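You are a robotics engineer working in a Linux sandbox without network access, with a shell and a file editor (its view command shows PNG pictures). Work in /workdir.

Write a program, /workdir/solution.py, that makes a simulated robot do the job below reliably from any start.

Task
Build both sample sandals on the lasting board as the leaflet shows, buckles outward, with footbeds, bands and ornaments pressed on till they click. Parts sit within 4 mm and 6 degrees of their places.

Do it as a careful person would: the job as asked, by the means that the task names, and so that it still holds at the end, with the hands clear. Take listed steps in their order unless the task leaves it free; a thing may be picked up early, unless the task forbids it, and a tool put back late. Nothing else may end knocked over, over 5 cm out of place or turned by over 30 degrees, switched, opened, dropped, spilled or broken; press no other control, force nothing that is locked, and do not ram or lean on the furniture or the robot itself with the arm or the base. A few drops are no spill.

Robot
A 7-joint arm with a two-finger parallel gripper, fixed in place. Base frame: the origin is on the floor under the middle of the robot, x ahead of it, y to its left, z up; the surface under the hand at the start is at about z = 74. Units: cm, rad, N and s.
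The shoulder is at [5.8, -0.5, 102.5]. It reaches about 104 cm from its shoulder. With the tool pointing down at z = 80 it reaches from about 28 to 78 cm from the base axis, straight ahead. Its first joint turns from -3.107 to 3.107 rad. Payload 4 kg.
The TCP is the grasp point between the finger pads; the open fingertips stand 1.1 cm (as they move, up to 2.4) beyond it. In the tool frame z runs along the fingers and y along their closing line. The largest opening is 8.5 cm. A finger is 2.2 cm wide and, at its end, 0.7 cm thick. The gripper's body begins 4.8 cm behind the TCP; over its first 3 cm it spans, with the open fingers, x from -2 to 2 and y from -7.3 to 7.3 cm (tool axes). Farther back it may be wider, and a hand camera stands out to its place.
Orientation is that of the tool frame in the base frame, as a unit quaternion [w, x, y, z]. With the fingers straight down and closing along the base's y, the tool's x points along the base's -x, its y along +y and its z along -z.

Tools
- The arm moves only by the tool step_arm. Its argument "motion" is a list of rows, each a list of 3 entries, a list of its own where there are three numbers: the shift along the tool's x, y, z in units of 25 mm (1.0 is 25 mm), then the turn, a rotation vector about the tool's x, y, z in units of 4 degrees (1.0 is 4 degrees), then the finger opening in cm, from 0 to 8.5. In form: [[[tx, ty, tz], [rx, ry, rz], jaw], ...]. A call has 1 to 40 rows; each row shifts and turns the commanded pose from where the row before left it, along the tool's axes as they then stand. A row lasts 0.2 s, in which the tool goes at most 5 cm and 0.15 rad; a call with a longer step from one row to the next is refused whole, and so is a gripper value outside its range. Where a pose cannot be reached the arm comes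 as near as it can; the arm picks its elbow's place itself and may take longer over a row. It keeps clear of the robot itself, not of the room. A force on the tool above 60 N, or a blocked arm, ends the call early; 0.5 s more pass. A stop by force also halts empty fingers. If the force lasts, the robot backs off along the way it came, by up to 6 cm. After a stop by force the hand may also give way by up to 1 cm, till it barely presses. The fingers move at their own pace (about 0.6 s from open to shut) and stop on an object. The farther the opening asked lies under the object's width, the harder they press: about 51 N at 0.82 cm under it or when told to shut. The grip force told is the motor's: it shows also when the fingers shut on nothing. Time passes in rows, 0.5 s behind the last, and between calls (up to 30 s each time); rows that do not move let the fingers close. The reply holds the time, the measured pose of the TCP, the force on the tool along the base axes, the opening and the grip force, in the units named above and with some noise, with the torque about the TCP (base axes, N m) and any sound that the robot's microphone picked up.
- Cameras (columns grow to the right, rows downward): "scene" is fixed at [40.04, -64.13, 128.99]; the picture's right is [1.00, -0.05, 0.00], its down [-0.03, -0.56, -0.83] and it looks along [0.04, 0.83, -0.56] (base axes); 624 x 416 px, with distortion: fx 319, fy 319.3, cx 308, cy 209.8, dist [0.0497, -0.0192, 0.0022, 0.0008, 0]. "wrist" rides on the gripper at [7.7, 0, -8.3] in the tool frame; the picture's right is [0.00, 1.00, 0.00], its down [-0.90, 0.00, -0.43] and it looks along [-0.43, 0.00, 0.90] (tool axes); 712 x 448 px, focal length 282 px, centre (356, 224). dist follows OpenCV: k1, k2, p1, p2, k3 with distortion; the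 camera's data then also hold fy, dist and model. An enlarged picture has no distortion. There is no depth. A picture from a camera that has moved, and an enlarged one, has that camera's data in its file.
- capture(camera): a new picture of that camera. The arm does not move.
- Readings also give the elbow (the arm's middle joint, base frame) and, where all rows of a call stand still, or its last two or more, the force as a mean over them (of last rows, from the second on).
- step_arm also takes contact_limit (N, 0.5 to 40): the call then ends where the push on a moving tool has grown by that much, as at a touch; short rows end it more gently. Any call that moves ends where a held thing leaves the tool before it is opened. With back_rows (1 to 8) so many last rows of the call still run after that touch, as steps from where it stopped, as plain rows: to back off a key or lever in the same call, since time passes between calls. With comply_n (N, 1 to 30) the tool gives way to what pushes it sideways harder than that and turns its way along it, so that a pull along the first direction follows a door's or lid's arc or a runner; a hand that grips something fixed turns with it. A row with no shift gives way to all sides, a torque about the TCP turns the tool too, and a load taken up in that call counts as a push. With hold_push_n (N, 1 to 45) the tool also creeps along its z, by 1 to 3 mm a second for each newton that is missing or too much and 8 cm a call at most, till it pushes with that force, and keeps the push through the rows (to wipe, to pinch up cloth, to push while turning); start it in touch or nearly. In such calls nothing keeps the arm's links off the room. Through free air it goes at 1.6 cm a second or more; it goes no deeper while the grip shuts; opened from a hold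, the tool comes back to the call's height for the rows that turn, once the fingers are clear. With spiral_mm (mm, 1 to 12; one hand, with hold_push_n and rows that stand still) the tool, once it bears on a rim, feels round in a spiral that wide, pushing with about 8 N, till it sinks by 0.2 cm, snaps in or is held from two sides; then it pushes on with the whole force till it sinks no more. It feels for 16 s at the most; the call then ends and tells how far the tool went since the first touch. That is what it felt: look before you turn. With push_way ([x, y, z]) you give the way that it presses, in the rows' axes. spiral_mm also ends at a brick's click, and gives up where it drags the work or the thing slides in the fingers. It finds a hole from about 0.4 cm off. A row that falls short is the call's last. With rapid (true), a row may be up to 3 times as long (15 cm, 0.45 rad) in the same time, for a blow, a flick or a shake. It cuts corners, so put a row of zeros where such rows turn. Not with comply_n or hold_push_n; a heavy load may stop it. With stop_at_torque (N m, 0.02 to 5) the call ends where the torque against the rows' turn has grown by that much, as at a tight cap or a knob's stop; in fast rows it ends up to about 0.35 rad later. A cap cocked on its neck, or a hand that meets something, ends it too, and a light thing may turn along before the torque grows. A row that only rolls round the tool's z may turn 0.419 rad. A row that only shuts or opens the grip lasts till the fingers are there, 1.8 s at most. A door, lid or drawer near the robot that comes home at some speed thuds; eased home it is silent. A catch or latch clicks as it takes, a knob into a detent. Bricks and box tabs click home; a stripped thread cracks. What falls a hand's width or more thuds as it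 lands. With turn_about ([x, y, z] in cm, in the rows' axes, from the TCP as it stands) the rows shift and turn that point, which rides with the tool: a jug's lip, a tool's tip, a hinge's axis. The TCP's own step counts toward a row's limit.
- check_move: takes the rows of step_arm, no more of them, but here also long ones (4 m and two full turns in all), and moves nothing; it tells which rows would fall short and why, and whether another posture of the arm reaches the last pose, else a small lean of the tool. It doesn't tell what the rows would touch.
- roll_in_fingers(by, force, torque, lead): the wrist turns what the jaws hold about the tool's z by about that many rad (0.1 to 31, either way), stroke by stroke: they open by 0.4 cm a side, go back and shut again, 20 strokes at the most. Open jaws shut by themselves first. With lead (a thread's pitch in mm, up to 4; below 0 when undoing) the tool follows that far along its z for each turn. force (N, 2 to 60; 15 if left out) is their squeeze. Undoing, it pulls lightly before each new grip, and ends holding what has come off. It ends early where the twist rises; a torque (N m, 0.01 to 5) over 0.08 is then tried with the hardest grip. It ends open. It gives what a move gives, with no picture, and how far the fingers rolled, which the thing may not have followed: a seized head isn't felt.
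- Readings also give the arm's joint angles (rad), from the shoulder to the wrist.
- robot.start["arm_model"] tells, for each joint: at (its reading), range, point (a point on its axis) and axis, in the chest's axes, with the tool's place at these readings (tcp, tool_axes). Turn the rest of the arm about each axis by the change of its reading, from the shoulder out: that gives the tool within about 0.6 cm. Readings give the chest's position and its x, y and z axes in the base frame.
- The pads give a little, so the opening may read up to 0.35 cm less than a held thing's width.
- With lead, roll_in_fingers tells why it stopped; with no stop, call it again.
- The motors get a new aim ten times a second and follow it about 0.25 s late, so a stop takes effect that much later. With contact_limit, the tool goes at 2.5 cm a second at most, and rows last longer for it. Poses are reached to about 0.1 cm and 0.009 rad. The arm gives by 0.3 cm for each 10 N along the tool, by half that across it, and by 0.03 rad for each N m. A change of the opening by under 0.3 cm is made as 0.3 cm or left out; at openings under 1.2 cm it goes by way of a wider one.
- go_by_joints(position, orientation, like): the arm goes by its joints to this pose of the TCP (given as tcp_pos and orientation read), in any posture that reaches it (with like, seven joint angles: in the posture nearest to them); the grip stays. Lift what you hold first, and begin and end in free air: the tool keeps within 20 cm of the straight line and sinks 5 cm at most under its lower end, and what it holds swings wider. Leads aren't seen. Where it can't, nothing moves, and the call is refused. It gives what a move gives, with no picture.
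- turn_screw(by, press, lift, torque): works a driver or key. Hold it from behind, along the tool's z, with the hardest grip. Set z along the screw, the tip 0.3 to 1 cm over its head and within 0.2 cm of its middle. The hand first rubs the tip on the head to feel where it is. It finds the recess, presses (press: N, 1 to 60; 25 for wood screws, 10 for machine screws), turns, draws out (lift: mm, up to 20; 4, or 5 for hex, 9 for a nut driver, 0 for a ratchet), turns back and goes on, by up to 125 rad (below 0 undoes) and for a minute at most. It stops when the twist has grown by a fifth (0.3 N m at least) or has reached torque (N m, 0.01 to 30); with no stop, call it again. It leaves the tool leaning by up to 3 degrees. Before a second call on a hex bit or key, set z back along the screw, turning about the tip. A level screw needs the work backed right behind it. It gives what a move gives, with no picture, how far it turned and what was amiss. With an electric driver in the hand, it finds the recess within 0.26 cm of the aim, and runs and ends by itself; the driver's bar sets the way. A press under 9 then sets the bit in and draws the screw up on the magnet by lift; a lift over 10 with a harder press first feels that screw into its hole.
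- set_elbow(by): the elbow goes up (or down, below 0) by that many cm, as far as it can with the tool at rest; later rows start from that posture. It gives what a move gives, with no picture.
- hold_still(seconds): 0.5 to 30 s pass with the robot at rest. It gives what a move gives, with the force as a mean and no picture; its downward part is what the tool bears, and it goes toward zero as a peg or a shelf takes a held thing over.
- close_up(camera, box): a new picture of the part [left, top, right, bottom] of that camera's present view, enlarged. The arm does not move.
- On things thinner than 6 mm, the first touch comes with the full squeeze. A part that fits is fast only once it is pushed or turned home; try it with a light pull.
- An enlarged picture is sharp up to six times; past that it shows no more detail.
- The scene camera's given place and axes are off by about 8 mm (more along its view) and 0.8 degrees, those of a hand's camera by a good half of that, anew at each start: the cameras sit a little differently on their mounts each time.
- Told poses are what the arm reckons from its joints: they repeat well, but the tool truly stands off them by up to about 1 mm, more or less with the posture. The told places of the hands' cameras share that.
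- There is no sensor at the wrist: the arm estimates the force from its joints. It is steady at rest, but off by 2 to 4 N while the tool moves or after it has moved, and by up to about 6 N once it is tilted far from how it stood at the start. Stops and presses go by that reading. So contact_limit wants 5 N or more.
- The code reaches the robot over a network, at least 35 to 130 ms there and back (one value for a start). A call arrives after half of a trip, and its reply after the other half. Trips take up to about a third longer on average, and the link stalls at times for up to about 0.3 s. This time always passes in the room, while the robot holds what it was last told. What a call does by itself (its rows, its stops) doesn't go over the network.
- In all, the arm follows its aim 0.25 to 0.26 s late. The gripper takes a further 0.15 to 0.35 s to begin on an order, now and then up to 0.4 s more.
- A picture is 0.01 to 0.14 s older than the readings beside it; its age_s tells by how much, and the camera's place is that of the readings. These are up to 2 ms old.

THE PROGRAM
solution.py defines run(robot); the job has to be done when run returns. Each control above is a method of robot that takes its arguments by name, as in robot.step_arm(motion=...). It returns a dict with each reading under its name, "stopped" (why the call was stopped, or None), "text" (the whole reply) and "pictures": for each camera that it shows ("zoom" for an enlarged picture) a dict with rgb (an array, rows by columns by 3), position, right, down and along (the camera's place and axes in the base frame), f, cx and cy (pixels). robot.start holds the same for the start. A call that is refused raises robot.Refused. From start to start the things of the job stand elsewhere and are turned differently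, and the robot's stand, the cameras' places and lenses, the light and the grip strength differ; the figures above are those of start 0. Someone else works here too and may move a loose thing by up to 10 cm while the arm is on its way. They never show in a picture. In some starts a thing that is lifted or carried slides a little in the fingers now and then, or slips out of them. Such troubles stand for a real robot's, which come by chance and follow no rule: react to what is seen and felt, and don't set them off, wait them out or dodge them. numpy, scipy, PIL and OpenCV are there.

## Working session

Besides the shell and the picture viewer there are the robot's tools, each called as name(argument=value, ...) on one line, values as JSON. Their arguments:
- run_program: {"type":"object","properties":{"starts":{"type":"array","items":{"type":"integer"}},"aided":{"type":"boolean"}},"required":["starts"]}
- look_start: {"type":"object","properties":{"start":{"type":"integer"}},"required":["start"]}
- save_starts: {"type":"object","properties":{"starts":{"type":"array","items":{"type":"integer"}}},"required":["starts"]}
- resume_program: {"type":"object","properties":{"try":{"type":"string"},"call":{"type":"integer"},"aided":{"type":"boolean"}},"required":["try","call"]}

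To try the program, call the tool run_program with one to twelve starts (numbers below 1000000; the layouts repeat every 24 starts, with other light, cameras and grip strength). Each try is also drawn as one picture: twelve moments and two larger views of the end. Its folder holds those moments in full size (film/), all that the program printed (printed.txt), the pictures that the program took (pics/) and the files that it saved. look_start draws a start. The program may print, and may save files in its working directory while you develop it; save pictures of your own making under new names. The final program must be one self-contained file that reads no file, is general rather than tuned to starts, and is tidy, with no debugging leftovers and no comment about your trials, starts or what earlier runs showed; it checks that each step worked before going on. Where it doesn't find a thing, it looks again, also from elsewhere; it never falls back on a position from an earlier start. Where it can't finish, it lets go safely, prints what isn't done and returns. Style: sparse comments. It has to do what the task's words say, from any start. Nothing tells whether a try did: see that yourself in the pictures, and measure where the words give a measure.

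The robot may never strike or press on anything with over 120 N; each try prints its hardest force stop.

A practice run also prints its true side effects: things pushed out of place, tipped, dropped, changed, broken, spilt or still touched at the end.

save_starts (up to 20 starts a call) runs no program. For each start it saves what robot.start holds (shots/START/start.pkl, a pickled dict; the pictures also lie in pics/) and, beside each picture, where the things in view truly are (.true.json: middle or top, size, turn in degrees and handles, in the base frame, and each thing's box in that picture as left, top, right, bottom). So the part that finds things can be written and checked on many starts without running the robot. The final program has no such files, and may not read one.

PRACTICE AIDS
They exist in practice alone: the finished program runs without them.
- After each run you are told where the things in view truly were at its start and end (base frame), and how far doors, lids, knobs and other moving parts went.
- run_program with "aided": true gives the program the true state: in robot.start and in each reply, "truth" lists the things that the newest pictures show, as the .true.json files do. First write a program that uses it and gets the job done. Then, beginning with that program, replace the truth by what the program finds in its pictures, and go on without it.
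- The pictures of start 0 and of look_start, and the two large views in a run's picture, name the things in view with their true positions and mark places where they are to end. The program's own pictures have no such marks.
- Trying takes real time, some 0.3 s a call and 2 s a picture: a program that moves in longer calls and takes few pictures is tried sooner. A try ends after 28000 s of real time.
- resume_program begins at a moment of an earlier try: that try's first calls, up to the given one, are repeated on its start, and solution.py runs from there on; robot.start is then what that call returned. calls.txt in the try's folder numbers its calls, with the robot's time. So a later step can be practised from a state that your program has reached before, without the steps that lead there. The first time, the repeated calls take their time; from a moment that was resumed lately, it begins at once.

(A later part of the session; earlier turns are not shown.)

run_program(starts=[9,15,20,23], aided=true)

```text
start 9: the program ran to its end; ended at 3171 s after 1532 calls; force stops 0; side effects: none; picture: runs/036_start9/film.png
truly, at the start (base frame, cm): left outsole middle [72.1, -5.2, 75.1], turned 92.0 degrees; left midsole middle [63.7, 41.6, 74.5], turned 94.0 degrees; right outsole middle [73.1, 30.9, 75.1], turned 93.0 degrees; right midsole middle [69.1, -15.8, 74.5], turned 86.0 degrees; left footbed middle [61.1, -39.5, 74.5], turned -97.0 degrees; toe band middle [53.8, -4.4, 75.0], turned -67.0 degrees; flower ornament middle [56.1, 28.9, 74.5], turned 77.0 degrees; buckle band middle [40.6, 46.9, 75.0], turned -95.0 degrees; instep band middle [73.5, -25.9, 75.1], turned -12.0 degrees; concho ornament middle [51.2, 2.4, 74.5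], turned -94.0 degrees; right footbed middle [73.8, 60.8, 74.5], turned 30.0 degrees; toe band middle [48.3, 49.3, 75.0], turned -88.0 degrees; flower ornament middle [50.2, 18.9, 74.5], turned 112.0 degrees; buckle band middle [50.9, -13.8, 75.0], turned -174.0 degrees; instep band middle [50.4, 57.3, 75.1], turned 1.0 degrees; concho ornament middle [51.1, 33.3, 74.5], turned -172.0 degrees
truly, at the end (base frame, cm): left outsole middle [67.1, 7.7, 76.7], turned 90.0 degrees; left midsole middle [67.0, 7.7, 76.9], turned 90.0 degrees; right outsole middle [67.1, 18.3, 76.7], turned 90.0 degrees; right midsole middle [67.1, 18.3, 76.9], turned 90.0 degrees; left footbed middle [67.1, 7.7, 78.0], turned 90.0 degrees; toe band middle [60.5, 7.9, 79.8], turned 90.0 degrees; flower ornament middle [56.1, 28.9, 74.5], turned 77.0 degrees; buckle band middle [64.3, 7.5, 80.1], turned 90.0 degrees; instep band middle [68.3, 7.5, 80.8], turned -90.0 degrees; concho ornament middle [46.4, 5.1, 75.3], turned -127.0 degrees; right footbed middle [67.1, 18.3, 78.0], turned 90.0 degrees; toe band middle [60.5, 18.1, 79.8], turned 90.0 degrees; flower ornament middle [50.2, 18.9, 74.5], turned 112.0 degrees; buckle band middle [64.4, 18.5, 80.1], turned 90.0 degrees; instep band middle [68.3, 18.5, 80.8], turned -90.0 degrees; concho ornament middle [51.1, 33.3, 74.5], turned -172.0 degrees
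left outsole: it cannot be put on as it is held
right midsole: dropped on purpose
left instep band: dropped on purpose
right instep band: the arm stopped in row 5: the held thing left the tool; the commanded pose is now the measured one
right instep band: the arm stopped on its way: the held thing left the tool; the commanded pose is now the measured one
right instep band: dropped on purpose
left buckle band: dropped on purpose
left concho: dropped on purpose
left concho: it was not found
left concho: it was not found
left concho: it can neither be gripped nor pushed
left concho: it was not found
left concho: it can neither be gripped nor pushed
left concho: it was not found
left concho: it was not found
left concho: it can neither be gripped nor pushed
left concho: it was not found
left concho: it can neither be gripped nor pushed
left concho: it was not found
left concho: it was not found
left concho: it was not found
left concho: it was not found
Stopped: the left concho would not go on.
Not done: left concho, right concho, left flower, right flower.

start 15: the program ran to its end; ended at 1782 s after 914 calls; force stops 0; side effects: none; picture: runs/036_start15/film.png
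truly, at the start (base frame, cm): left outsole middle [73.0, 0.6, 75.1], turned 90.0 degrees; left midsole middle [75.3, 44.8, 74.5], turned 87.0 degrees; right outsole middle [68.2, 34.2, 75.1], turned 88.0 degrees; right midsole middle [68.7, -10.0, 74.5], turned 88.0 degrees; left footbed middle [71.8, -23.4, 74.5], turned -95.0 degrees; toe band middle [52.2, -9.0, 75.0], turned -156.0 degrees; flower ornament middle [49.7, 26.4, 74.5], turned -11.0 degrees; buckle band middle [57.0, 48.1, 75.0], turned 63.0 degrees; instep band middle [55.0, -22.5, 75.1], turned 62.0 degrees; concho ornament middle [56.4, 0.6, 74.5], turned 124.0 degrees; right footbed middle [44.4, 64.3, 74.5], turned -113.0 degrees; toe band middle [53.2, 36.4, 75.0], turned 42.0 degrees; flower ornament middle [49.5, 12.1, 74.5], turned 76.0 degrees; buckle band middle [42.7, -9.1, 75.0], turned -165.0 degrees; instep band middle [67.1, 60.4, 75.1], turned 118.0 degrees; concho ornament middle [50.9, 43.4, 74.5], turned -123.0 degrees
truly, at the end (base frame, cm): left outsole middle [67.2, 12.7, 76.9], turned 90.0 degrees; left midsole middle [67.2, 12.7, 77.1], turned 90.0 degrees; right outsole middle [67.1, 23.4, 76.7], turned 90.0 degrees; right midsole middle [67.1, 23.4, 76.9], turned 90.0 degrees; left footbed middle [67.2, 12.7, 78.2], turned 90.0 degrees; toe band middle [60.5, 12.9, 79.9], turned -90.0 degrees; flower ornament middle [60.5, 13.0, 81.9], turned 90.0 degrees; buckle band middle [64.4, 12.6, 80.2], turned 90.0 degrees; instep band middle [68.3, 12.6, 81.0], turned -90.0 degrees; concho ornament middle [68.2, 12.6, 84.0], turned 133.0 degrees; right footbed middle [67.1, 23.4, 78.0], turned 90.0 degrees; toe band middle [60.5, 23.1, 79.8], turned 90.0 degrees; flower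 ornament middle [60.5, 23.1, 81.8], turned -135.0 degrees; buckle band middle [64.3, 23.5, 80.1], turned 90.0 degrees; instep band middle [68.3, 23.5, 80.8], turned -90.0 degrees; concho ornament middle [68.3, 23.5, 83.8], turned -133.0 degrees
right outsole: dropped on purpose
right outsole: the fingers missed it
left instep band: dropped on purpose
right instep band: dropped on purpose
left buckle band: dropped on purpose
right buckle band: dropped on purpose
left toe band: dropped on purpose
right toe band: dropped on purpose
left concho: dropped on purpose
right concho: dropped on purpose
right concho: it has tipped in the fingers
left flower: dropped on purpose
right flower: dropped on purpose
Both sandals are built.

start 20: the program ran to its end; ended at 1670 s after 909 calls; force stops 0; side effects: none; picture: runs/036_start20/film.png
truly, at the start (base frame, cm): left outsole middle [66.3, 9.6, 75.1], turned 94.0 degrees; left midsole middle [62.4, 56.9, 74.5], turned 91.0 degrees; right outsole middle [63.6, 46.5, 75.1], turned 87.0 degrees; right midsole middle [62.9, -2.0, 74.5], turned 92.0 degrees; left footbed middle [73.2, -16.8, 74.5], turned 121.0 degrees; toe band middle [37.8, 0.2, 75.0], turned -25.0 degrees; flower ornament middle [47.0, 0.6, 74.5], turned 171.0 degrees; buckle band middle [38.4, 70.1, 75.0], turned -179.0 degrees; instep band middle [56.9, -11.2, 75.1], turned -165.0 degrees; concho ornament middle [50.1, 11.1, 74.5], turned -101.0 degrees; right footbed middle [63.0, 66.8, 74.5], turned 86.0 degrees; toe band middle [35.6, 57.8, 75.0], turned -11.0 degrees; flower ornament middle [47.9, 55.6, 74.5], turned -107.0 degrees; buckle band middle [50.2, -20.3, 75.0], turned 31.0 degrees; instep band middle [53.2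, 77.8, 75.1], turned 126.0 degrees; concho ornament middle [47.1, 43.3, 74.5], turned -128.0 degrees
truly, at the end (base frame, cm): left outsole middle [62.1, 22.7, 76.7], turned 90.0 degrees; left midsole middle [62.0, 22.7, 76.9], turned 90.0 degrees; right outsole middle [62.1, 33.4, 76.7], turned 90.0 degrees; right midsole middle [62.1, 33.4, 76.9], turned 90.0 degrees; left footbed middle [62.1, 22.7, 78.0], turned 90.0 degrees; toe band middle [55.5, 22.9, 79.8], turned 90.0 degrees; flower ornament middle [55.5, 22.9, 81.8], turned 135.0 degrees; buckle band middle [59.3, 22.5, 80.1], turned 90.0 degrees; instep band middle [63.3, 22.5, 80.8], turned -90.0 degrees; concho ornament middle [63.3, 22.5, 83.8], turned 163.0 degrees; right footbed middle [62.1, 33.4, 78.0], turned 90.0 degrees; toe band middle [55.5, 33.2, 79.8], turned -90.0 degrees; flower ornament middle [55.5, 33.2, 81.8], turned -46.0 degrees; buckle band middle [59.3, 33.5, 80.1], turned 89.0 degrees; instep band middle [63.3, 33.5, 80.8], turned -91.0 degrees; concho ornament middle [63.3, 33.5, 83.8], turned -131.0 degrees
left instep band: dropped on purpose
right instep band: dropped on purpose
left buckle band: dropped on purpose
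right buckle band: dropped on purpose
left toe band: dropped on purpose
right toe band: dropped on purpose
left concho: dropped on purpose
left concho: the fingers missed it
right concho: dropped on purpose
left flower: dropped on purpose
right flower: dropped on purpose
Both sandals are built.

start 23: the program ran to its end; ended at 2414 s after 1166 calls; force stops 0; side effects: none; picture: runs/036_start23/film.png
truly, at the start (base frame, cm): left outsole middle [63.0, 0.5, 75.1], turned 92.0 degrees; left midsole middle [69.1, 45.9, 74.5], turned 98.0 degrees; right outsole middle [64.2, 34.5, 75.1], turned 88.0 degrees; right midsole middle [64.6, -9.2, 74.5], turned 91.0 degrees; left footbed middle [57.0, -27.9, 74.5], turned -10.0 degrees; toe band middle [45.7, -8.4, 75.0], turned 136.0 degrees; flower ornament middle [46.0, -0.3, 74.5], turned 44.0 degrees; buckle band middle [27.1, 47.0, 75.0], turned -5.0 degrees; instep band middle [47.1, -17.9, 75.1], turned -9.0 degrees; concho ornament middle [45.3, 5.9, 74.5], turned 113.0 degrees; right footbed middle [62.1, 64.3, 74.5], turned 14.0 degrees; toe band middle [38.9, 45.1, 75.0], turned -180.0 degrees; flower ornament middle [45.5, 17.0, 74.5], turned 113.0 degrees; buckle band middle [29.2, -8.2, 75.0], turned -136.0 degrees; instep band middle [46.8, 42.8, 75.1], turned 175.0 degrees; concho ornament middle [45.5, 29.7, 74.5], turned 81.0 degrees
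truly, at the end (base frame, cm): left outsole middle [62.2, 12.8, 76.7], turned 90.0 degrees; left midsole middle [62.2, 12.8, 76.9], turned 90.0 degrees; right outsole middle [62.2, 23.3, 76.7], turned 90.0 degrees; right midsole middle [62.1, 23.3, 76.9], turned 89.0 degrees; left footbed middle [62.2, 12.8, 78.0], turned 90.0 degrees; toe band middle [55.5, 13.0, 79.8], turned 90.0 degrees; flower ornament middle [55.5, 13.0, 81.8], turned 180.0 degrees; buckle band middle [59.4, 12.7, 80.1], turned 90.0 degrees; instep band middle [63.3, 12.6, 80.8], turned -90.0 degrees; concho ornament middle [63.3, 12.6, 83.8], turned -91.0 degrees; right footbed middle [62.2, 23.3, 78.0], turned 90.0 degrees; toe band middle [55.5, 23.1, 79.8], turned -90.0 degrees; flower ornament middle [55.5, 23.1, 81.8], turned 85.0 degrees; buckle band middle [59.4, 23.5, 80.1], turned 90.0 degrees; instep band middle [63.3, 23.5, 80.8], turned 89.0 degrees; concho ornament middle [63.3, 23.5, 83.8], turned 92.0 degrees
left outsole: dropped on purpose
left footbed: dropped on purpose
left instep band: dropped on purpose
right instep band: dropped on purpose
left buckle band: dropped on purpose
left toe band: dropped on purpose
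right toe band: dropped on purpose
left concho: dropped on purpose
left concho: something lies where it was to be put down
left concho: something lies where it was to be put down
left concho: the fingers missed it
right concho: dropped on purpose
left flower: dropped on purpose
right flower: dropped on purpose
Both sandals are built.
```

```bash
cd /workdir; python3 seq.py 036 | cut -c1-900
```

```text
036_start15 rout@57:pX(z76.2 t0 0.95)p!MISS@89 (z76.0 t1 0.97)pt. | lfoo@173:ptgF. | rins@289:pXpwdptgPUtP. | rbuc@425:pXpwdpdptP. | ltoe@498:pXpwdptP. | rtoe@552:pXpwdptP. | rcon@656:pX(z74.9 t178 0.81)pd(z75.1 t78 0.65)ptgFPU!TIP@744 (z75.0 t178 0.76)pd(z75.2 t88 0.75)ptP. | lflo@816:pXf(z74.7 t32 0.99)ptP.
036_start20 lins@227:pXptgFP. | rins@282:pdpX(z76.7 t101 0.96)HptP. | lcon@650:pX(z74.9 t177 0.83)p!MISS@684 (z74.9 t177 0.82)pd(z75.1 t89 0.78)HptP.
036_start23 lout@37:pX(z74.2 t0 0.94)pt. | lfoo@138:pX(z74.1 t1 0.99)ptP. | lins@223:pdpX(z76.4 t98 0.9)H(z76.7 t104 0.91)pdptP. | rins@324:pX(z79.6 t90 0.97)pdptP. | lbuc@395:pX(z80.2 t148 0.84)pdptP. | rbuc@464:pwdptP. | ltoe@503:pXpwdptP. | lcon@601:pX(z74.9 t175 0.77)H(z74.9 t179 0.8)H(z74.9 t179 0.85)H(z74.9 t176 0.81)pd(z74.9 t175 0.82)pd(z74.8 t176 0.75)pd(z74.9 t177 0.82)pd!LIES@796 (z74.9 t176 0.83)pd!LIES@831 (z75.0 t176 0.81)p!MISS@863 (z74.9 t176 0.83)pd(z75.0 t77 0.69)ptgF. | rcon@933:pX(z76.0 t1 0.84)ptg. | lflo@977:pXf(z75.2 t80 0.86)ptP. | rflo@1032:DpX(z75.0 t179 0.85)pd(z74.8 t180 0.96)pd(z75.2 t79 0.77)ptg.
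036_start9 lout@37:p!CANT@47 (z74.2 t3 0.95)pt. | rmid@122:pX(z74.0 t0 0.94)pt. | rins@298:p!SLIP@306 p!SLIP@322 pwdpX(z75.0 t89 0.95)pdptP. | lcon@552:pXffffffff!NF@654 ffffff!NF@733 (z75.0 t156 0.59)!NEITHER@763 ffffffff!NF@856 (z75.5 t159 0.6)!NEITHER@890 fffff!NF@958 fffff!NF@1030 fffff(z79.6 t103 0.59)!NEITHER@1104 fffff!NF@1170 f(z75.5 t171 0.63)!NEITHER@1200 ffffffff!NF@1291 ffff!NF@1355 ffffffff!NF@1453 ffffff!NF@1530 
```

```bash
cd /workdir; ls; wc -l src/*.py; cat build.sh final.sh
```

```text
build.sh
dev.py
dev_fit.py
dev_img.py
dev_kin.py
final.sh
lg.sh
lib0.py
mont.py
pics
resume.py
runs
seq.py
shots
sl.sh
solution.py
src
start0
stats.py
sub.py
tmp
    72 src/a_head.py
   113 src/b_shapes.py
   173 src/c_view.py
   232 src/d_parts.py
   133 src/e_arm.py
   155 src/f_room.py
    85 src/g_eyes.py
   191 src/h_find.py
   118 src/hh_fallen.py
   331 src/i_bench.py
   195 src/j_plan.py
   421 src/k_work.py
    17 src/z_run.py
  2236 total
#!/bin/bash
# build.sh [extra files...]: concatenates src/*.py (+ extras) into solution.py
cd /workdir; cat src/*.py "$@" > solution.py; python3 -c "import ast;ast.parse(open('/workdir/solution.py').read())"; wc -l solution.py
#!/bin/bash
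# final build: no dev lines
cd /workdir; cat src/*.py | python3 -c "
import sys,re
for l in sys.stdin:
    m=re.match(r'(\\s*).*#DEV ?(.*)\\n',l)
    if not m: sys.stdout.write(l)
    elif m[2]: print(m[1]+m[2])
" > solution.py; python3 -c "import ast;ast.parse(open('/workdir/solution.py').read())"; wc -l solution.py; grep -c DEV solution.py
```

```bash
cd /workdir; cat src/a_head.py src/b_shapes.py src/c_view.py
```

```text
"""Builds the two sample sandals on the lasting board. Units: cm, rad, N."""
import contextlib
import copy
import functools
import itertools

import cv2
import numpy as np
from scipy.optimize import least_squares
from scipy.sparse.csgraph import dijkstra
from scipy.spatial import KDTree
from scipy.spatial.transform import Rotation

X, Y, Z = np.eye(3)
TABLE = 74.0


def turn(axis, angle):
    vectors = np.multiply.outer(angle, axis)
    return Rotation.from_rotvec(vectors.reshape(-1, 3)).as_matrix().reshape(np.shape(angle) + (3, 3))


def pose(R=np.eye(3), p=(0, 0, 0)):
    T = np.zeros(np.broadcast_shapes(np.shape(R)[:-2], np.shape(p)[:-1]) + (4, 4))
    T[..., :3, :3], T[..., :3, 3], T[..., 3, 3] = R, p, 1
    return T


def shift(x=0.0, y=0.0, z=0.0):
    return pose(p=(x, y, z))


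def planar(x, y, yaw, z=TABLE):
    return pose(turn(Z, yaw), (x, y, z))


def twist(v):
    return pose(Rotation.from_rotvec(v[3:]).as_matrix(), v[:3])


def untwist(T):
    return np.r_[T[:3, 3], Rotation.from_matrix(T[:3, :3]).as_rotvec()]


def inv(T):
    R = np.swapaxes(T[..., :3, :3], -1, -2)
    return pose(R, -(R @ T[..., :3, 3:])[..., 0])


def apply(T, points):
    return points @ T[:3, :3].T + T[:3, 3]


def unit(v):
    return v / (np.linalg.norm(v, axis=-1, keepdims=True) + 1e-12)


def heading(v):
    return np.arctan2(v[1], v[0])


def apart(A, B):
    v = untwist(inv(A) @ B)
    return np.linalg.norm(v[:3]), np.linalg.norm(v[3:])


def grid(*axes):
    return np.stack(np.meshgrid(*axes, indexing='ij'), -1).reshape(-1, len(axes))


class Trouble(Exception):
    """A step did not work."""


# ---------------------------------------------------------------- shapes

class Shape:
    """Edge samples and solids of a thing, in its own frame."""

    def __init__(self):
        self.points = self.tangents = self.faces_a = self.faces_b = np.zeros((0, 3))
        self.smooth = np.zeros(0, bool)
        self.marks = np.zeros(0, bool)
        self.solids = []
        self.hulls = []

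    def add_edges(self, points, tangents, face_a, face_b, smooth=False, mark=False):
        def more(old, new):
            return np.concatenate([old, np.broadcast_to(new, (len(points),) + old.shape[1:])])
        self.points, self.tangents = more(self.points, points), more(self.tangents, tangents)
        self.faces_a, self.faces_b = more(self.faces_a, face_a), more(self.faces_b, face_b)
        self.smooth, self.marks = more(self.smooth, smooth), more(self.marks, mark)

    def add_mark(self, outline, z, step, face=Z):
        """A drawn line, or the rim of a hole, on a level face."""
        points, tangents = resample(outline, step)
        self.add_edges(points + z * Z, tangents, face, face, mark=True)

    def add_prism(self, outline, low, high, step, frame=np.eye(4), mark=False):
        R = frame[:3, :3]
        points, tangents = resample(outline, step)
        outward = np.cross(tangents, Z)
        for z, face in ((low, -Z), (high, Z)):
            self.add_edges(apply(frame, points + z * Z), tangents @ R.T, R @ face, outward @ R.T, mark=mark)
        corners = np.c_[outline, np.zeros(len(outline))]
        after = np.cross(unit(np.roll(corners, -1, 0) - corners), Z)
        before = np.roll(after, 1, 0)
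        bend = np.cross(before, after)[:, 2]
        keep = bend > 1e-3
        count = int(np.ceil((high - low) / step))
        for z in low + (np.arange(count) + 0.5) * (high - low) / count:
            self.add_edges(apply(frame, corners[keep] + z * Z), R @ Z, before[keep] @ R.T, after[keep] @ R.T,
                           smooth=bend[keep] < 0.9, mark=mark)
        origin = outline.min(0) - 0.1
        raster = np.zeros(tuple(np.ceil((outline.max(0) + 0.1 - origin) * 50).astype(int)[::-1]), np.uint8)
        cv2.fillPoly(raster, [np.round((outline - origin) * 50 - 0.5).astype(np.int32)], 1)
        self.solids.append((inv(frame), origin, cv2.erode(raster, np.ones((3, 3))), low, high))
        self.hulls.append([apply(frame, corners + z * Z) for z in (low, high)])

    def squeezed(self, held, share):
        """The shape as it looks when the fingers have squeezed it to a share of its width."""
        squeeze = inv(held) @ np.diag([1, share, 1, 1]) @ held
        shape = copy.copy(self)
        shape.points, shape.tangents = apply(squeeze, self.points), self.tangents @ squeeze[:3, :3].T
        shape.solids = [(frame @ np.linalg.inv(squeeze), *rest) for frame, *rest in self.solids]
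        return shape

    def contains(self, points):
        inside = np.zeros(points.shape[:-1], bool)
        for frame, origin, raster, low, high in self.solids:
            q = apply(frame, points)
            cell = np.clip(((q[..., :2] - origin) * 50).astype(int), 0, np.array(raster.shape[::-1]) - 1)
            inside |= (raster[cell[..., 1], cell[..., 0]] > 0) & (q[..., 2] > low + 0.02) & (q[..., 2] < high - 0.02)
        return inside


def resample(outline, step):
    ring = np.c_[np.vstack([outline, outline[:1]]), np.zeros(len(outline) + 1)]
    run = np.r_[0, np.cumsum(np.linalg.norm(np.diff(ring, axis=0), axis=1))]
    count = max(8, int(run[-1] / step))
    at = (np.arange(count) + 0.5) * run[-1] / count
    side = np.searchsorted(run, at) - 1
    tangents = unit(ring[side + 1] - ring[side])
    return ring[side] + tangents * (at - run[side])[:, None], tangents


def circle(radius, x=0.0, y=0.0, count=32):
    angle = np.arange(count) * 2 * np.pi / count
    return np.c_[x + radius * np.cos(angle), y + radius * np.sin(angle)]


def rectangle(length, width, x=0.0, y=0.0):
    return np.array([[-1, -1], [1, -1], [1, 1], [-1, 1]]) * [length / 2, width / 2] + [x, y]


def rounded(length, width, radius):
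    angle = np.linspace(0, np.pi / 2, 6)
    middles = rectangle(length - 2 * radius, width - 2 * radius)
    return np.vstack([middle + radius * np.c_[np.cos(angle + start), np.sin(angle + start)]
                      for middle, start in zip(middles, np.pi / 2 * np.arange(2, 6))])


def grown(outline, by):
    along = unit(np.roll(outline, -1, 0) - np.roll(outline, 1, 0))
    return outline + by * np.c_[along[:, 1], -along[:, 0]]


def sided(outline, side):
    return outline if side > 0 else outline[::-1] * [1, -1]


def hull_of(points):
    return cv2.convexHull(points[:, :2].astype(np.float32))[:, 0].astype(float)


def drawn(outlines, shape):
    image = np.zeros(shape, np.uint8)
    for outline in outlines:
        cv2.fillPoly(image, [(outline * 16 + 0.5).astype(np.int32)], 1, shift=4)
    return image


def swollen(mask, radius):
    size = 2 * int(round(radius)) + 1
    return cv2.dilate(mask.astype(np.uint8), cv2.getStructuringElement(cv2.MORPH_ELLIPSE, (size, size))) > 0


# ---------------------------------------------------------------- seeing

def fingertip(gap):
    """How far the fingertips stand beyond the TCP."""
    return np.sqrt(5.7 ** 2 - (gap / 2 - 0.54) ** 2) - 3.23


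def hand_boxes(gap):
    """Middles and half sizes of fingers, links and palm, in the tool frame."""
    tip, boxes = fingertip(gap), [[0, 0, -8.7, 2.0, 3.8, 3.4], [0, 0, -8.3, 1.3, 5.9 + gap / 6, 2.7]]
    for side in (-1, 1):
        boxes += [[0, side * (gap / 2 + 0.37), tip - 0.7, 1.1, 0.37, 0.7],
                  [0, side * (gap / 2 + 0.67), tip - 2.7, 1.1, 0.67, 1.3],
                  [0, side * (gap / 2 + 1.5), tip - 5.6, 2.0, 1.6, 1.7]]
    return np.array(boxes)


def behind_hand(eye, points, gap):
    rays = points - eye + 1e-9
    hidden = np.zeros(points.shape[:-1], bool)
    for box in hand_boxes(gap):
        a, b = ((box[:3] + s * (box[3:] + 0.15) - eye) / rays for s in (-1, 1))
        enter, leave = np.minimum(a, b).max(-1), np.maximum(a, b).min(-1)
        hidden |= (enter < leave) & (leave > 0) & (enter < 1)
    return hidden


def told_camera(picture):
    u, _, vt = np.linalg.svd(np.column_stack([picture['right'], picture['down'], picture['along']]))
    return pose(u @ vt, picture['position'])


class View:
    """A picture of the wrist camera."""

    def __init__(self, picture, tool, mount, correction, gap):
        self.told, self.tool, self.gap = tool @ mount, tool, gap
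        self.camera = self.told @ correction
        self.f, self.centre = picture['f'], np.array([picture['cx'], picture['cy']], float)
        self.rgb = cv2.GaussianBlur(np.asarray(picture['rgb'], np.float32), (0, 0), 0.7)
        self.size = np.array(self.rgb.shape[1::-1])

    def project(self, points, camera=None):
        camera = self.camera if camera is None else camera
        q = (points - camera[:3, 3]) @ camera[:3, :3]
        return self.f * q[..., :2] / np.maximum(q[..., 2:], 0.1) + self.centre

    def sample(self, pixels, image=None):
        at = (pixels - 0.5).astype(np.float32)
        return cv2.remap(self.rgb if image is None else image, at[..., 0], at[..., 1], cv2.INTER_LINEAR,
                         borderMode=cv2.BORDER_REPLICATE)

    def shows(self, points):
        """Which points are in the picture and not behind the hand."""
        pixels = self.project(points)
        to_tool = inv(self.tool)
        return (((pixels > 4) & (pixels < self.size - 4)).all(-1)
                & ~behind_hand(apply(to_tool, self.camera[:3, 3]), apply(to_tool, points), self.gap))

    def visible_edges(self, shape, T, others=()):
        eye = apply(inv(T), self.camera[:3, 3]) - shape.points
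        front_a, front_b = (shape.faces_a * eye).sum(1) > 0, (shape.faces_b * eye).sum(1) > 0
        index = np.flatnonzero(np.where(shape.smooth, front_a != front_b, front_a | front_b))
        points = apply(T, shape.points[index])
        shown = self.shows(points)
        index, points = index[shown], points[shown]
        rays = points[:, None] + unit(self.camera[:3, 3] - points)[:, None] * np.r_[0.1:8:0.12, 8:14:0.2][:, None]
        hidden = np.zeros(len(index), bool)
        for solid, place in [(shape, T), *others]:
            hidden |= solid.contains(apply(inv(place), rays)).any(1)
        return index[~hidden]


class Edges:
    """What a view shows across each visible edge sample of a shape near the pose T."""

    def __init__(self, view, shape, T, reach, others=()):
        self.view, self.index = view, view.visible_edges(shape, T, others)
        if len(self.index) < 12:
            raise Trouble('too little of the thing is in view')
        self.points, self.marks = shape.points[self.index], shape.marks[self.index]
        world = apply(T, self.points)
        self.pixels = view.project(world)
        along = unit(view.project(world + 0.01 * shape.tangents[self.index] @ T[:3, :3].T) - self.pixels)
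        self.normals = np.c_[along[:, 1], -along[:, 0]]
        self.scale = view.f / np.linalg.norm(world.mean(0) - view.camera[:3, 3])
        half = int(np.ceil(reach * self.scale)) + 4
        self.offsets = np.arange(-half, half + 0.1, 0.5)
        line = self.pixels[:, None] + self.offsets[:, None] * self.normals[:, None]
        colour = sum(view.sample(line + s * along[:, None]) for s in (-1.5, 0, 1.5)) / 3
        self.slope = np.linalg.norm(np.gradient(colour, 0.5, axis=1), axis=2)
        light = cv2.blur(colour.mean(2), (9, 1)) + 30
        self.strength = self.slope / light
        s = self.strength
        self.peaks = np.zeros(s.shape, bool)
        self.peaks[:, 1:-1] = ((self.slope[:, 1:-1] >= self.slope[:, :-2]) & (self.slope[:, 1:-1] > self.slope[:, 2:])
                               & (s[:, 1:-1] > 0.035) & (self.slope[:, 1:-1] > 2.5))

    def moved(self, T, camera=None):
        """How far each sample lies across its edge at another pose, in pixels."""
        return ((self.view.project(apply(T, self.points), camera) - self.pixels) * self.normals).sum(1)

    def scores(self, moves, blur):
        """Support by the picture for each row of moves."""
        ridge = np.where(self.peaks, self.strength / (self.strength + 0.06), 0).astype(np.float32)
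        ridge = cv2.dilate(ridge, np.ones((1, 2 * int(blur * self.scale) + 1)))
        ridge = cv2.GaussianBlur(ridge, (0, 1), max(1.5, blur * self.scale), sigmaY=0.01)
        column = np.clip(np.round(2 * (moves - self.offsets[0])).astype(np.int32), 0, len(self.offsets) - 1)
        return ridge[np.arange(len(ridge)), column].sum(-1)

    def found(self, expected, spread):
        """The likeliest edge on each line, and its weight."""
        weight = self.strength / (self.strength + 0.15) * self.peaks
        weight = weight * np.exp(-0.5 * ((self.offsets - expected[:, None]) / spread) ** 2)
        row, j = np.arange(len(weight)), np.clip(weight.argmax(1), 1, len(self.offsets) - 2)
        a, b, c = (self.slope[row, j + k] for k in (-1, 0, 1))
        fine = np.clip((a - c) / (2 * (a - 2 * b + c) - 1e-6), -1, 1)
        return self.offsets[j] + 0.5 * fine, weight[row, j]


def derivative(function, count):
    zero = function(np.zeros(count))
    return np.column_stack([(function(step) - zero) * 1e4 for step in np.eye(count) * 1e-4])


def fit(views, shape, guess, spread, frame=np.eye(4), others=(), search=True):
    """The pose that best matches the edges in the views, and the share of edges that were found.

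    spread: how far the guess may be off along and about the axes of frame (given in the shape's axes).
    """
    spread, back = np.asarray(spread, float), inv(frame)
    lever = np.linalg.norm(apply(back, shape.points), axis=1).max()
    size = spread * [1, 1, 1, lever, lever, lever]
    free = np.argsort(-size)[:3]

    def at(v):
        return guess @ frame @ twist(v) @ back

    def slopes(edges, v):
        return derivative(lambda d: edges.moved(at(v + d)), 6)

    v = np.zeros(6)
    for share in (1.0, 0.25) if search else ():
        seen = [Edges(view, shape, at(v), share * size[free].sum(), others) for view in views]
        step = max(share * size.max() / 8, 0.03)
        trials = np.zeros((1, 6)) + grid(*(np.linspace(-1, 1, 2 * int(np.ceil(share * size[k] / step)) + 1)
                                           * share * spread[k] for k in free)) @ np.eye(6)[free]
        score = sum(e.scores(trials.astype(np.float32) @ slopes(e, v).T.astype(np.float32), step) for e in seen)
        v = v + trials[np.argmax(score * (1 - 0.03 * (((v + trials) / spread) ** 2).sum(1)))]
    for reach in (0.12, 0.05):
        seen = [Edges(view, shape, at(v), 3 * reach, others) for view in views]
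        for _ in range(5):
            H, g = np.diag(4 / spread ** 2), -4 * v / spread ** 2
            for e in seen:
                J, now = slopes(e, v), e.moved(at(v))
                target, weight = e.found(now, max(1.2, 0.6 * reach * e.scale))
                weight = weight / (1 + (target - now) ** 2) * 0.3
                H, g = H + J.T @ (J * weight[:, None]), g + J.T @ (weight * (target - now))
            v = v + np.linalg.solve(H, g)
    return at(v), support(views, shape, at(v), others)


def support(views, shape, T, others=(), marks=None):
    hits = []
    for view in views:
        e = Edges(view, shape, T, 0.1, others)
        target, weight = e.found(np.zeros(len(e.index)), 1.5)
        hit = (np.abs(target) < max(1.2, 0.04 * e.scale)) & (weight > 0.03)
        hits.append(hit if marks is None else hit[e.marks == marks])
    hits = np.concatenate(hits)
    return hits.sum() / max(len(hits), 6)
```

```bash
cd /workdir; cat src/d_parts.py src/e_arm.py
```

```text
# ---------------------------------------------------------------- the parts
# Board and soles: x towards the heel, y towards the right sandal. Bands: x along the sole, z from the feet up.

SOLE = np.array([
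    (-10.99, -0.52), (-10.74, -1.41), (-10.49, -2), (-10.26, -2.36), (-9.98, -2.7), (-9.45, -3.1),
    (-8.51, -3.51), (-7.76, -3.69), (-4.51, -3.69), (-3.71, -3.6), (-1.95, -3.26), (-0.04, -2.76),
    (0.96, -2.61), (4.92, -2.62), (7.18, -2.8), (7.78, -2.79), (8.43, -2.69), (9.03, -2.54), (9.53, -2.37),
    (9.92, -2.14), (10.21, -1.89), (10.62, -1.36), (10.87, -0.72), (11, -0.18), (10.98, 0.22), (10.81, 0.86),
    (10.61, 1.37), (10.32, 1.76), (9.98, 2.07), (9.54, 2.34), (8.49, 2.68), (7.69, 2.81), (3.38, 2.92),
    (1.42, 3.05), (0.06, 3.21), (-0.98, 3.41), (-2.18, 3.58), (-3.94, 3.75), (-4.68, 3.78), (-5.62, 3.73),
    (-6.17, 3.65), (-7.67, 3.33), (-8.52, 3.01), (-9.51, 2.44), (-9.82, 2.22), (-10.2, 1.85), (-10.65, 1.21),
    (-10.97, 0.37)])
LEFT, RIGHT = -1, 1
BOARD_TOP, RECESS, SANDAL_Y = 2.0, 0.3, 5.2
THICKNESS = {'outsole': 0.7, 'midsole': 1.0, 'footbed': 1.0}
PEGS, PEG_TOP = (-5.0, 7.8), 2.2
SLOT_DEPTH, WALL, STUD = 0.6, 0.3, 0.55
# Place on the right footbed (x, y), half width, height and breadth.
BANDS = {'toe band': (-6.62, -0.18, 2.89, 3.3, 2.0),
         'buckle band': (-2.78, 0.18, 2.735, 4.29, 2.0),
         'instep band': (1.2, 0.2, 2.2, 5.29, 2.2)}
ORNAMENTS = {'concho': 'instep band', 'flower': 'toe band'}
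LEAFLET_WIDTH, LEAFLET_SIDE = 42.0, np.array([(0, 0), (-15.5, 26.5), (-16.5, 26.5), (-19.3, 0)])
OVERTURNED = pose(turn(X, np.pi), Z)
ARCH_AXES = pose(np.array([[0, 0, 1], [1, 0, 0], [0, 1, 0]]))


def leaflet_shape():
    shape = Shape()
    run, rise = LEAFLET_SIDE[1]
    length = np.hypot(run, rise)
    shape.add_prism(rectangle(length, LEAFLET_WIDTH, -length / 2), -0.3, 0, 0.7, pose(turn(Y, np.arctan2(rise, -run))))
    return shape


def last_shape():
    shape = Shape()
    for middle, scale, top in ((0, (0.98, 0.85), 1.2), (0.4, (0.92, 0.72), 2.6), (3.8, (0.61, 0.48), 4.3), (6.5, (0.35, 0.3), 6.6)):
        shape.add_prism(sided(SOLE[::2] * scale + [middle, 0], LEFT), 0, top, 2.0)
    return shape


def recesses():
    return [sided(grown(SOLE, 0.17) + [0, SANDAL_Y], side) for side in (LEFT, RIGHT)]


def board_shape():
    shape = Shape()
    shape.add_prism(rounded(24.8, 20.84, 1.0), 0, BOARD_TOP, 0.5)
    for outline in recesses():
        shape.add_mark(outline, BOARD_TOP, 0.5)
    return shape


def sole_shape(kind, side):
    shape = Shape()
    shape.add_prism(sided(SOLE, side), 0, THICKNESS[kind] - 0.08, 0.35)
    if kind == 'outsole':
        for x in PEGS:
            shape.add_prism(circle(0.35, x, count=12), THICKNESS[kind], PEG_TOP, 0.25, mark=True)
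    if kind == 'midsole':
        for x in PEGS:
            shape.add_mark(circle(0.455, x), THICKNESS[kind] - 0.12, 0.2)
    if kind == 'footbed':
        for x, y, half, _, breadth in BANDS.values():
            for leg in (-half, half):
                shape.add_mark(rectangle(breadth + 0.17, 0.47, x, side * y + leg), THICKNESS[kind] - 0.03, 0.2)
    return shape


def arch_of(kind):
    """Points (y, z) along the middle of a band's wall, and the way it runs at each."""
    _, _, half, height, _ = BANDS[kind]
    angle = np.linspace(0, np.pi, 41)
    radius = (np.abs(np.cos(angle)) ** 2.8 + np.sin(angle) ** 2.8) ** (-1 / 2.8)
    arch = np.c_[half * radius * np.cos(angle), SLOT_DEPTH + (height - SLOT_DEPTH) * radius * np.sin(angle)]
    arch = np.vstack([(half, 0), arch, (-half, 0)])
    return arch, unit(np.gradient(arch, axis=0))


def band_shape(kind):
    _, _, _, height, breadth = BANDS[kind]
    arch, along = arch_of(kind)
    out = np.c_[along[:, 1], -along[:, 0]] * WALL / 2
    shape = Shape()
    shape.add_prism(np.vstack([arch + out, (arch - out)[::-1]]), -breadth / 2, breadth / 2, 0.2, ARCH_AXES)
    if kind == 'buckle band':
        frame = pose(turn(X, np.radians(-54)), (0, 2.355, 3.645))
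        shape.add_prism(rounded(2.0, 2.0, 0.25), -0.13, 0.13, 0.2, frame, mark=True)
    else:
        shape.add_prism(circle(0.225, count=12), 0, STUD - 0.05, 0.15, shift(z=height + WALL / 2), mark=True)
    return shape


def ornament_shape(kind):
    shape = Shape()
    if kind == 'concho':
        shape.add_prism(circle(1.2), 0, 0.65, 0.12)
        shape.add_mark(circle(0.92), 0.7, 0.2)
    else:
        angle = np.arange(96) * 2 * np.pi / 96
        shape.add_prism(circle(1.0, count=96) * (1.058 + 0.294 * np.abs(np.cos(4 * angle)))[:, None], 0, 0.7, 0.12)
        shape.add_mark(circle(0.5), 0.82, 0.12)
    shape.add_mark(circle(0.29), 0, 0.1, -Z)
    return shape


def lying(kind, up):
    """A band on one of its rims, with its middle over the origin."""
    _, _, _, height, breadth = BANDS[kind]
    return shift(z=breadth / 2) @ pose(turn(Y, -up * np.pi / 2)) @ shift(z=-height / 2)


def finger_grasps(x, z, lean, yaw, y, width):
    """Tool poses in a part's frame, with the camera on either side.

    The fingers close along y, their tips are centred on (x, z), and the hand leans from z towards x.
    """
    for flip in (0, np.pi):
        R = turn(Z, yaw) @ turn(Y, lean) @ pointing_down(flip)
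        yield pose(R, np.array([x, y, z]) - fingertip(width - 0.2) * R[:, 2]), width


def pinch_point(lean):
    """Where the middle of the fingertips lies from their lowest corner, when that bears near a given spot."""
    return -np.clip(2 * lean, -0.7, 0.7) * np.cos(lean), 1.1 * abs(np.sin(lean))


def sole_grasps(kind, side):
    points = resample(sided(SOLE, side), 0.1)[0]
    for x, lean in itertools.product((2.6, 4.6, -5.4, 7.4), np.radians(range(-56, 57, 7))):
        near = points[np.abs(points[:, 0] - x) < 0.8]
        lines = [np.polyfit(near[near[:, 1] * s > 0, 0] - x, near[near[:, 1] * s > 0, 1], 1) for s in (-1, 1)]
        slope, y = np.mean(lines, 0)
        dx, dz = pinch_point(lean)
        for grasp, width in finger_grasps(x + dx, 0.14 + dz, lean, slope, y, lines[1][1] - lines[0][1]):
            # The soft outsole droops and turns when it is held far from its middle.
            yield grasp, width, (0.3 if kind == 'outsole' else 0.08) * abs(x - 1) + lean ** 2


def band_grasps(kind):
    _, _, half, _, breadth = BANDS[kind]
    for lean in np.radians(range(-178, 179, 4)):
        if abs(lean) > 1.1 and round(np.degrees(lean)) % 12 not in (2, 10):
            continue
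        dx, dz = pinch_point(lean)
        z = SLOT_DEPTH + 0.25 + dz if abs(lean) < 1.1 else 1.45
        spots = [dx] * int(abs(lean) < 0.9) + [np.sign(lean) * (0.16 - breadth / 2 + 1.1 * abs(np.cos(lean)))] * int(abs(lean) > 0.45)
        for x in spots:
            for grasp, width in finger_grasps(x, z, lean, 0, 0, 2 * half + WALL):
                yield grasp, width, 0.4 * abs(x - dx) * (abs(lean) < 1.1)


def wall_grasps(kind):
    """Pinches of the wall of a band that lies on its rim; they serve only to fetch it from an awkward place."""
    arch, along = arch_of(kind)
    spots = [np.argmax(along @ (np.cos(angle), np.sin(angle))) for angle in np.radians((93, 120, 150, 180, 210, 240, 267))]
    for k, up, lean in itertools.product(spots, (1, -1), np.radians((0, 36, -36, 45, -45, 54, -54))):
        way, curved = np.r_[0, along[k]], k in spots[1:-1]
        rim = pose(np.column_stack([way, np.cross(up * X, way), up * X]), np.r_[up * BANDS[kind][4] / 2, arch[k]])
        for grasp, width in finger_grasps(-lean, pinch_point(lean)[1] - 1.0, lean, 0, 0.2 * up * curved, WALL + 0.6):
            yield rim @ grasp, width, 1.5 + 0.3 * curved


def ornament_grasps(kind):
    # A flower is held by one petal on each side, or by two.
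    holds = [(2.7, 0), (2.55, 0.3)] * 8 if kind == 'flower' else [(2.4, 0)] * 24
    for (k, (width, cost)), lean in itertools.product(enumerate(holds), np.radians(range(0, 57, 7))):
        dx, dz = pinch_point(lean)
        # When it stands on its edge, the fingers have to keep short of the far side.
        short = 0.16 + 1.1 * np.cos(lean) - width / 2
        for x, face in itertools.product([dx] + [short] * int(lean > 0.7 and short > dx), (np.eye(4), OVERTURNED)):
            for grasp, _ in finger_grasps(x, 0.14 + dz, lean, 0, 0, width):
                yield face @ planar(0, 0, 2 * np.pi * k / len(holds), 0) @ grasp, width, cost + lean ** 2 + x - dx


class Part:
    """A part of one sandal: its shape, how it rests and is held, where it is, and where it belongs on its base."""

    def __init__(self, kind, side, base):
        self.kind, self.side, self.base = kind, side, base
        self.name = f"{'left' if side == LEFT else 'right'} {kind}"
        self.pose, self.done, self.clicked, self.upset = None, False, False, False
        self.picks = self.presses = self.shoves = self.vain_searches = 0
        self.clicks = kind not in ('outsole', 'midsole')
        self.rests, turns = [np.eye(4)], 1
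        if kind in THICKNESS:
            self.shape, grasps = sole_shape(kind, side), sole_grasps(kind, side)
            self.seat = shift(z=THICKNESS[base.kind]) if base else shift(0, side * SANDAL_Y, BOARD_TOP - RECESS)
            self.depth = PEG_TOP - sum(THICKNESS[below.kind] for below in self.bases()) if base else RECESS
            self.top = np.array([1.4, 0, THICKNESS[kind]])
        elif kind in BANDS:
            self.shape, grasps = band_shape(kind), [*band_grasps(kind), *wall_grasps(kind)]
            x, y, _, height, _ = BANDS[kind]
            self.seat = planar(x, side * y, np.pi * (side == LEFT), THICKNESS['footbed'] - SLOT_DEPTH)
            self.depth, self.top = SLOT_DEPTH, (height + WALL / 2) * Z
            turns = 1 if kind == 'buckle band' else 2
            self.rests += [lying(kind, 1), lying(kind, -1)][:3 - turns]
        else:
            self.shape, grasps = ornament_shape(kind), ornament_grasps(kind)
            self.seat, self.depth, self.top = shift(*base.top), STUD, Z
            turns = 8 if kind == 'flower' else 24
            self.rests += [self.set_down(turn(Y, -np.pi / 2) @ turn(Z, np.pi / 8 * (kind == 'flower')))]
        self.symmetries = pose(turn(Z, np.arange(turns) * 2 * np.pi / turns))
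        self.grasps, self.widths, self.costs = map(np.array, zip(*grasps))
        self.twins = KDTree(self.grasps.reshape(-1, 16)).query(
            (self.symmetries[:, None] @ self.grasps).reshape(turns, -1, 16))[1]
        self.points = np.vstack([self.top, *(ring for hull in self.shape.hulls for ring in hull)])
        self.size = np.ptp(self.points, axis=0).max()

    def set_down(self, R):
        """The pose with the axes R in which it stands on the origin."""
        points = self.shape.points @ R.T
        return pose(R, -np.r_[points[:, :2].mean(0), points[:, 2].min()])

    def lies_flat(self, T):
        return T[2, 2] > 0.99 or self.kind in BANDS and abs(T[2, 0]) > 0.99

    def bases(self):
        return [self.base, *self.base.bases()] if self.base else []


def make_parts():
    """All parts, in the order in which the leaflet puts them on."""
    parts = {}
    order = [('outsole', None), ('midsole', 'outsole'), ('footbed', 'midsole'), ('instep band', 'footbed'),
             ('buckle band', 'footbed'), ('toe band', 'footbed'), *ORNAMENTS.items()]
    for (kind, base), side in itertools.product(order, (LEFT, RIGHT)):
        parts[kind, side] = Part(kind, side, parts.get((base, side)))
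    return list(parts.values())


# ---------------------------------------------------------------- the arm

SHOULDER = np.array([6.0, 0.0, 102.48])
UPPER, FORE, HAND = 42.08, 31.44, 30.95
HALF_TURN = np.diag([-1.0, -1.0, 1.0])
OPEN = 8.5
GIVE = np.array([0.02, 0.02, 0.06])  # cm for each N


def pointing_down(yaw, pitch=0.0):
    """Tool axes with the camera's side towards yaw and the fingers leaning that way by pitch."""
    return turn(Z, yaw) @ np.diag([1.0, -1.0, -1.0]) @ turn(Y, pitch)


def joints_for(T):
    """Joint angles with the elbow up, and how far they keep from their limits (below 0: out of reach)."""
    R = T[..., :3, :3]
    d = T[..., :3, 3] - HAND * R[..., 2] - SHOULDER
    q1 = np.arctan2(d[..., 1], d[..., 0])
    q4 = np.arccos(np.clip(((d ** 2).sum(-1) - UPPER ** 2 - FORE ** 2) / (2 * UPPER * FORE), -1, 1))
    q2 = (np.arctan2(np.hypot(d[..., 0], d[..., 1]), d[..., 2])
          - np.arctan2(FORE * np.sin(q4), UPPER + FORE * np.cos(q4)))
    M = np.swapaxes(turn(Z, q1) @ turn(Y, q2 + q4), -1, -2) @ R @ HALF_TURN
    sign = np.where(np.abs(np.arctan2(M[..., 1, 2], M[..., 0, 2])) < 2.3, 1, -1)
    q5 = -np.arctan2(sign * M[..., 1, 2], sign * M[..., 0, 2])
    q6 = sign * np.arccos(np.clip(M[..., 2, 2], -1, 1))
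    q7 = -np.arctan2(sign * M[..., 2, 1], -sign * M[..., 2, 0])
    slack = np.min([q4 - 0.3, 2.4 - q4, 1.95 - np.abs(q6), np.abs(q6) - 0.12, 2.85 - np.abs(q7), 2.8 - np.abs(q1)], 0)
    return np.stack([q1, q2, 0 * q1, q4, q5, q6, q7], -1), slack


def links(q):
    """Elbow, wrist and tool pose at the joint angles q."""
    R = turn(Z, q[..., 0]) @ turn(Y, q[..., 1])
    elbow = SHOULDER + UPPER * R[..., 2]
    R = R @ turn(Z, -q[..., 2]) @ turn(Y, q[..., 3])
    wrist = elbow + FORE * R[..., 2]
    R = R @ turn(Z, -q[..., 4]) @ turn(Y, q[..., 5]) @ turn(Z, -q[..., 6]) @ HALF_TURN
    return elbow, wrist, pose(R, wrist + HAND * R[..., 2])


def tool_pose(reply):
    return pose(Rotation.from_quat(np.roll(reply['orientation'], -1)).as_matrix(), reply['tcp_pos'])


class Arm:
    """The robot's controls, with the latest readings and the pose last asked for."""

    def __init__(self, robot):
        self.robot, self.jaw, self.clicks, self.unloaded = robot, OPEN, 0, np.zeros(3)
        self.note(robot.start, tool_pose(robot.start))

    def note(self, reply, aim):
        self.tool, self.joints = tool_pose(reply), np.array(reply['joint angles'])
        self.force, self.gap = np.array(reply['contact_force']), reply['finger_gap']
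        self.stopped, self.squeezing = reply['stopped'], reply['finger_force'] > 5
        self.aim = self.tool if self.stopped else aim
        self.clicks += reply['text'].partition('heard:')[2].count('snap')
        return self.stopped

    def glide(self, target=None, jaw=None, step=2.0, rest=0, **options):
        """Goes straight to target in rows of at most step; returns why it stopped early, if it did."""
        target = self.aim if target is None else target
        self.jaw = self.jaw if jaw is None else jaw
        whole = untwist(inv(self.aim) @ target)
        count = int(np.clip(np.ceil(max(np.linalg.norm(whole[:3]) / step, np.linalg.norm(whole[3:]) / 0.08)),
                            1, 40 - rest))
        poses = [twist(whole * k / count) for k in range(count + 1)]
        moves = [untwist(inv(a) @ b) for a, b in zip(poses, poses[1:])] + [np.zeros(6)] * rest
        rows = [[(v[:3] / 2.5).tolist(), (np.degrees(v[3:]) / 4).tolist(), float(self.jaw)] for v in moves]
        start = self.aim
        if self.note(self.robot.step_arm(motion=rows, **options), target) and 'as far along' in self.stopped:
            done = apply(inv(start), self.tool[:3, 3]) @ whole[:3] / (whole[:3] @ whole[:3] + 1e-6)
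            self.aim = start @ twist(whole * np.clip(done, 0, 1))
        return self.stopped

    def grip(self, jaw):
        return self.glide(jaw=float(np.clip(jaw, 0, OPEN)), rest=2)

    def move(self, target, **options):
        if self.glide(target, **options):
            raise Trouble(f'the arm {self.stopped}')

    def touch(self, target, step=0.15):
        """Goes slowly towards target until something is felt; the force is noisy, so a touch must repeat."""
        self.unloaded, last = self.force, None
        for _ in range(4):
            if self.glide(target, step=step, contact_limit=6) and 'as was asked' not in self.stopped:
                raise Trouble(f'the arm {self.stopped}')
            if not self.stopped or apart(self.tool, target)[0] < 0.45 or last is not None and apart(self.tool, last)[0] < 0.2:
                return
            last = self.tool

    def press(self, limit, floor):
        """Pushes straight down, harder while nothing gives, until it clicks, reaches floor or slides off.

        Then it eases off and returns the force that it came to.
        """
        clicks, level, first, force = self.clicks, self.aim[:3, :3], self.tool, min(12, limit)
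        for _ in range(14):
            height, missing = self.tool[2, 3], force * Z - (self.force - self.unloaded)
            if (height < floor or self.clicks > clicks or (force == limit and missing[2] < 2)
                    or np.linalg.norm((self.tool - first)[:2, 3]) > 0.35):
                break
            if self.glide(pose(first[:3, :3] @ self.tool[:3, :3].T @ self.aim[:3, :3],
                               self.aim[:3, 3] - np.clip(missing * GIVE, -0.7, 0.7)), step=0.25, rest=1):
                break
            if height - self.tool[2, 3] < 0.15:
                force = min(force + 7, limit)
        reached = (self.force - self.unloaded)[2]
        self.glide(pose(level, self.tool[:3, 3]), step=1.0)
        return reached

    def feel_round(self, force):
        """Feels round in a small spiral for the hole under the held part."""
        reply = self.robot.step_arm(motion=[[[0, 0, 0], [0, 0, 0], float(self.jaw)]] * 2, hold_push_n=force,
                                    spiral_mm=3, push_way=(-self.tool[2, :3]).tolist())
        self.note(reply, self.aim + pose(p=reply['tcp_pos']) - pose(p=self.tool[:3, 3]))

    def swing(self, joints, halvings=3):
        """Goes by the joints; a move that the robot refuses is made in shorter pieces."""
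        target = links(joints)[2]
        orientation = np.roll(Rotation.from_matrix(target[:3, :3]).as_quat(), 1)
        try:
            reply = self.robot.go_by_joints(position=target[:3, 3].tolist(), orientation=orientation.tolist(),
                                            like=joints.tolist())
        except self.robot.Refused:
            if not halvings:
                return self.glide(target)
            return self.swing((self.joints + joints) / 2, halvings - 1) or self.swing(joints, halvings - 1)
        return self.note(reply, target)
```

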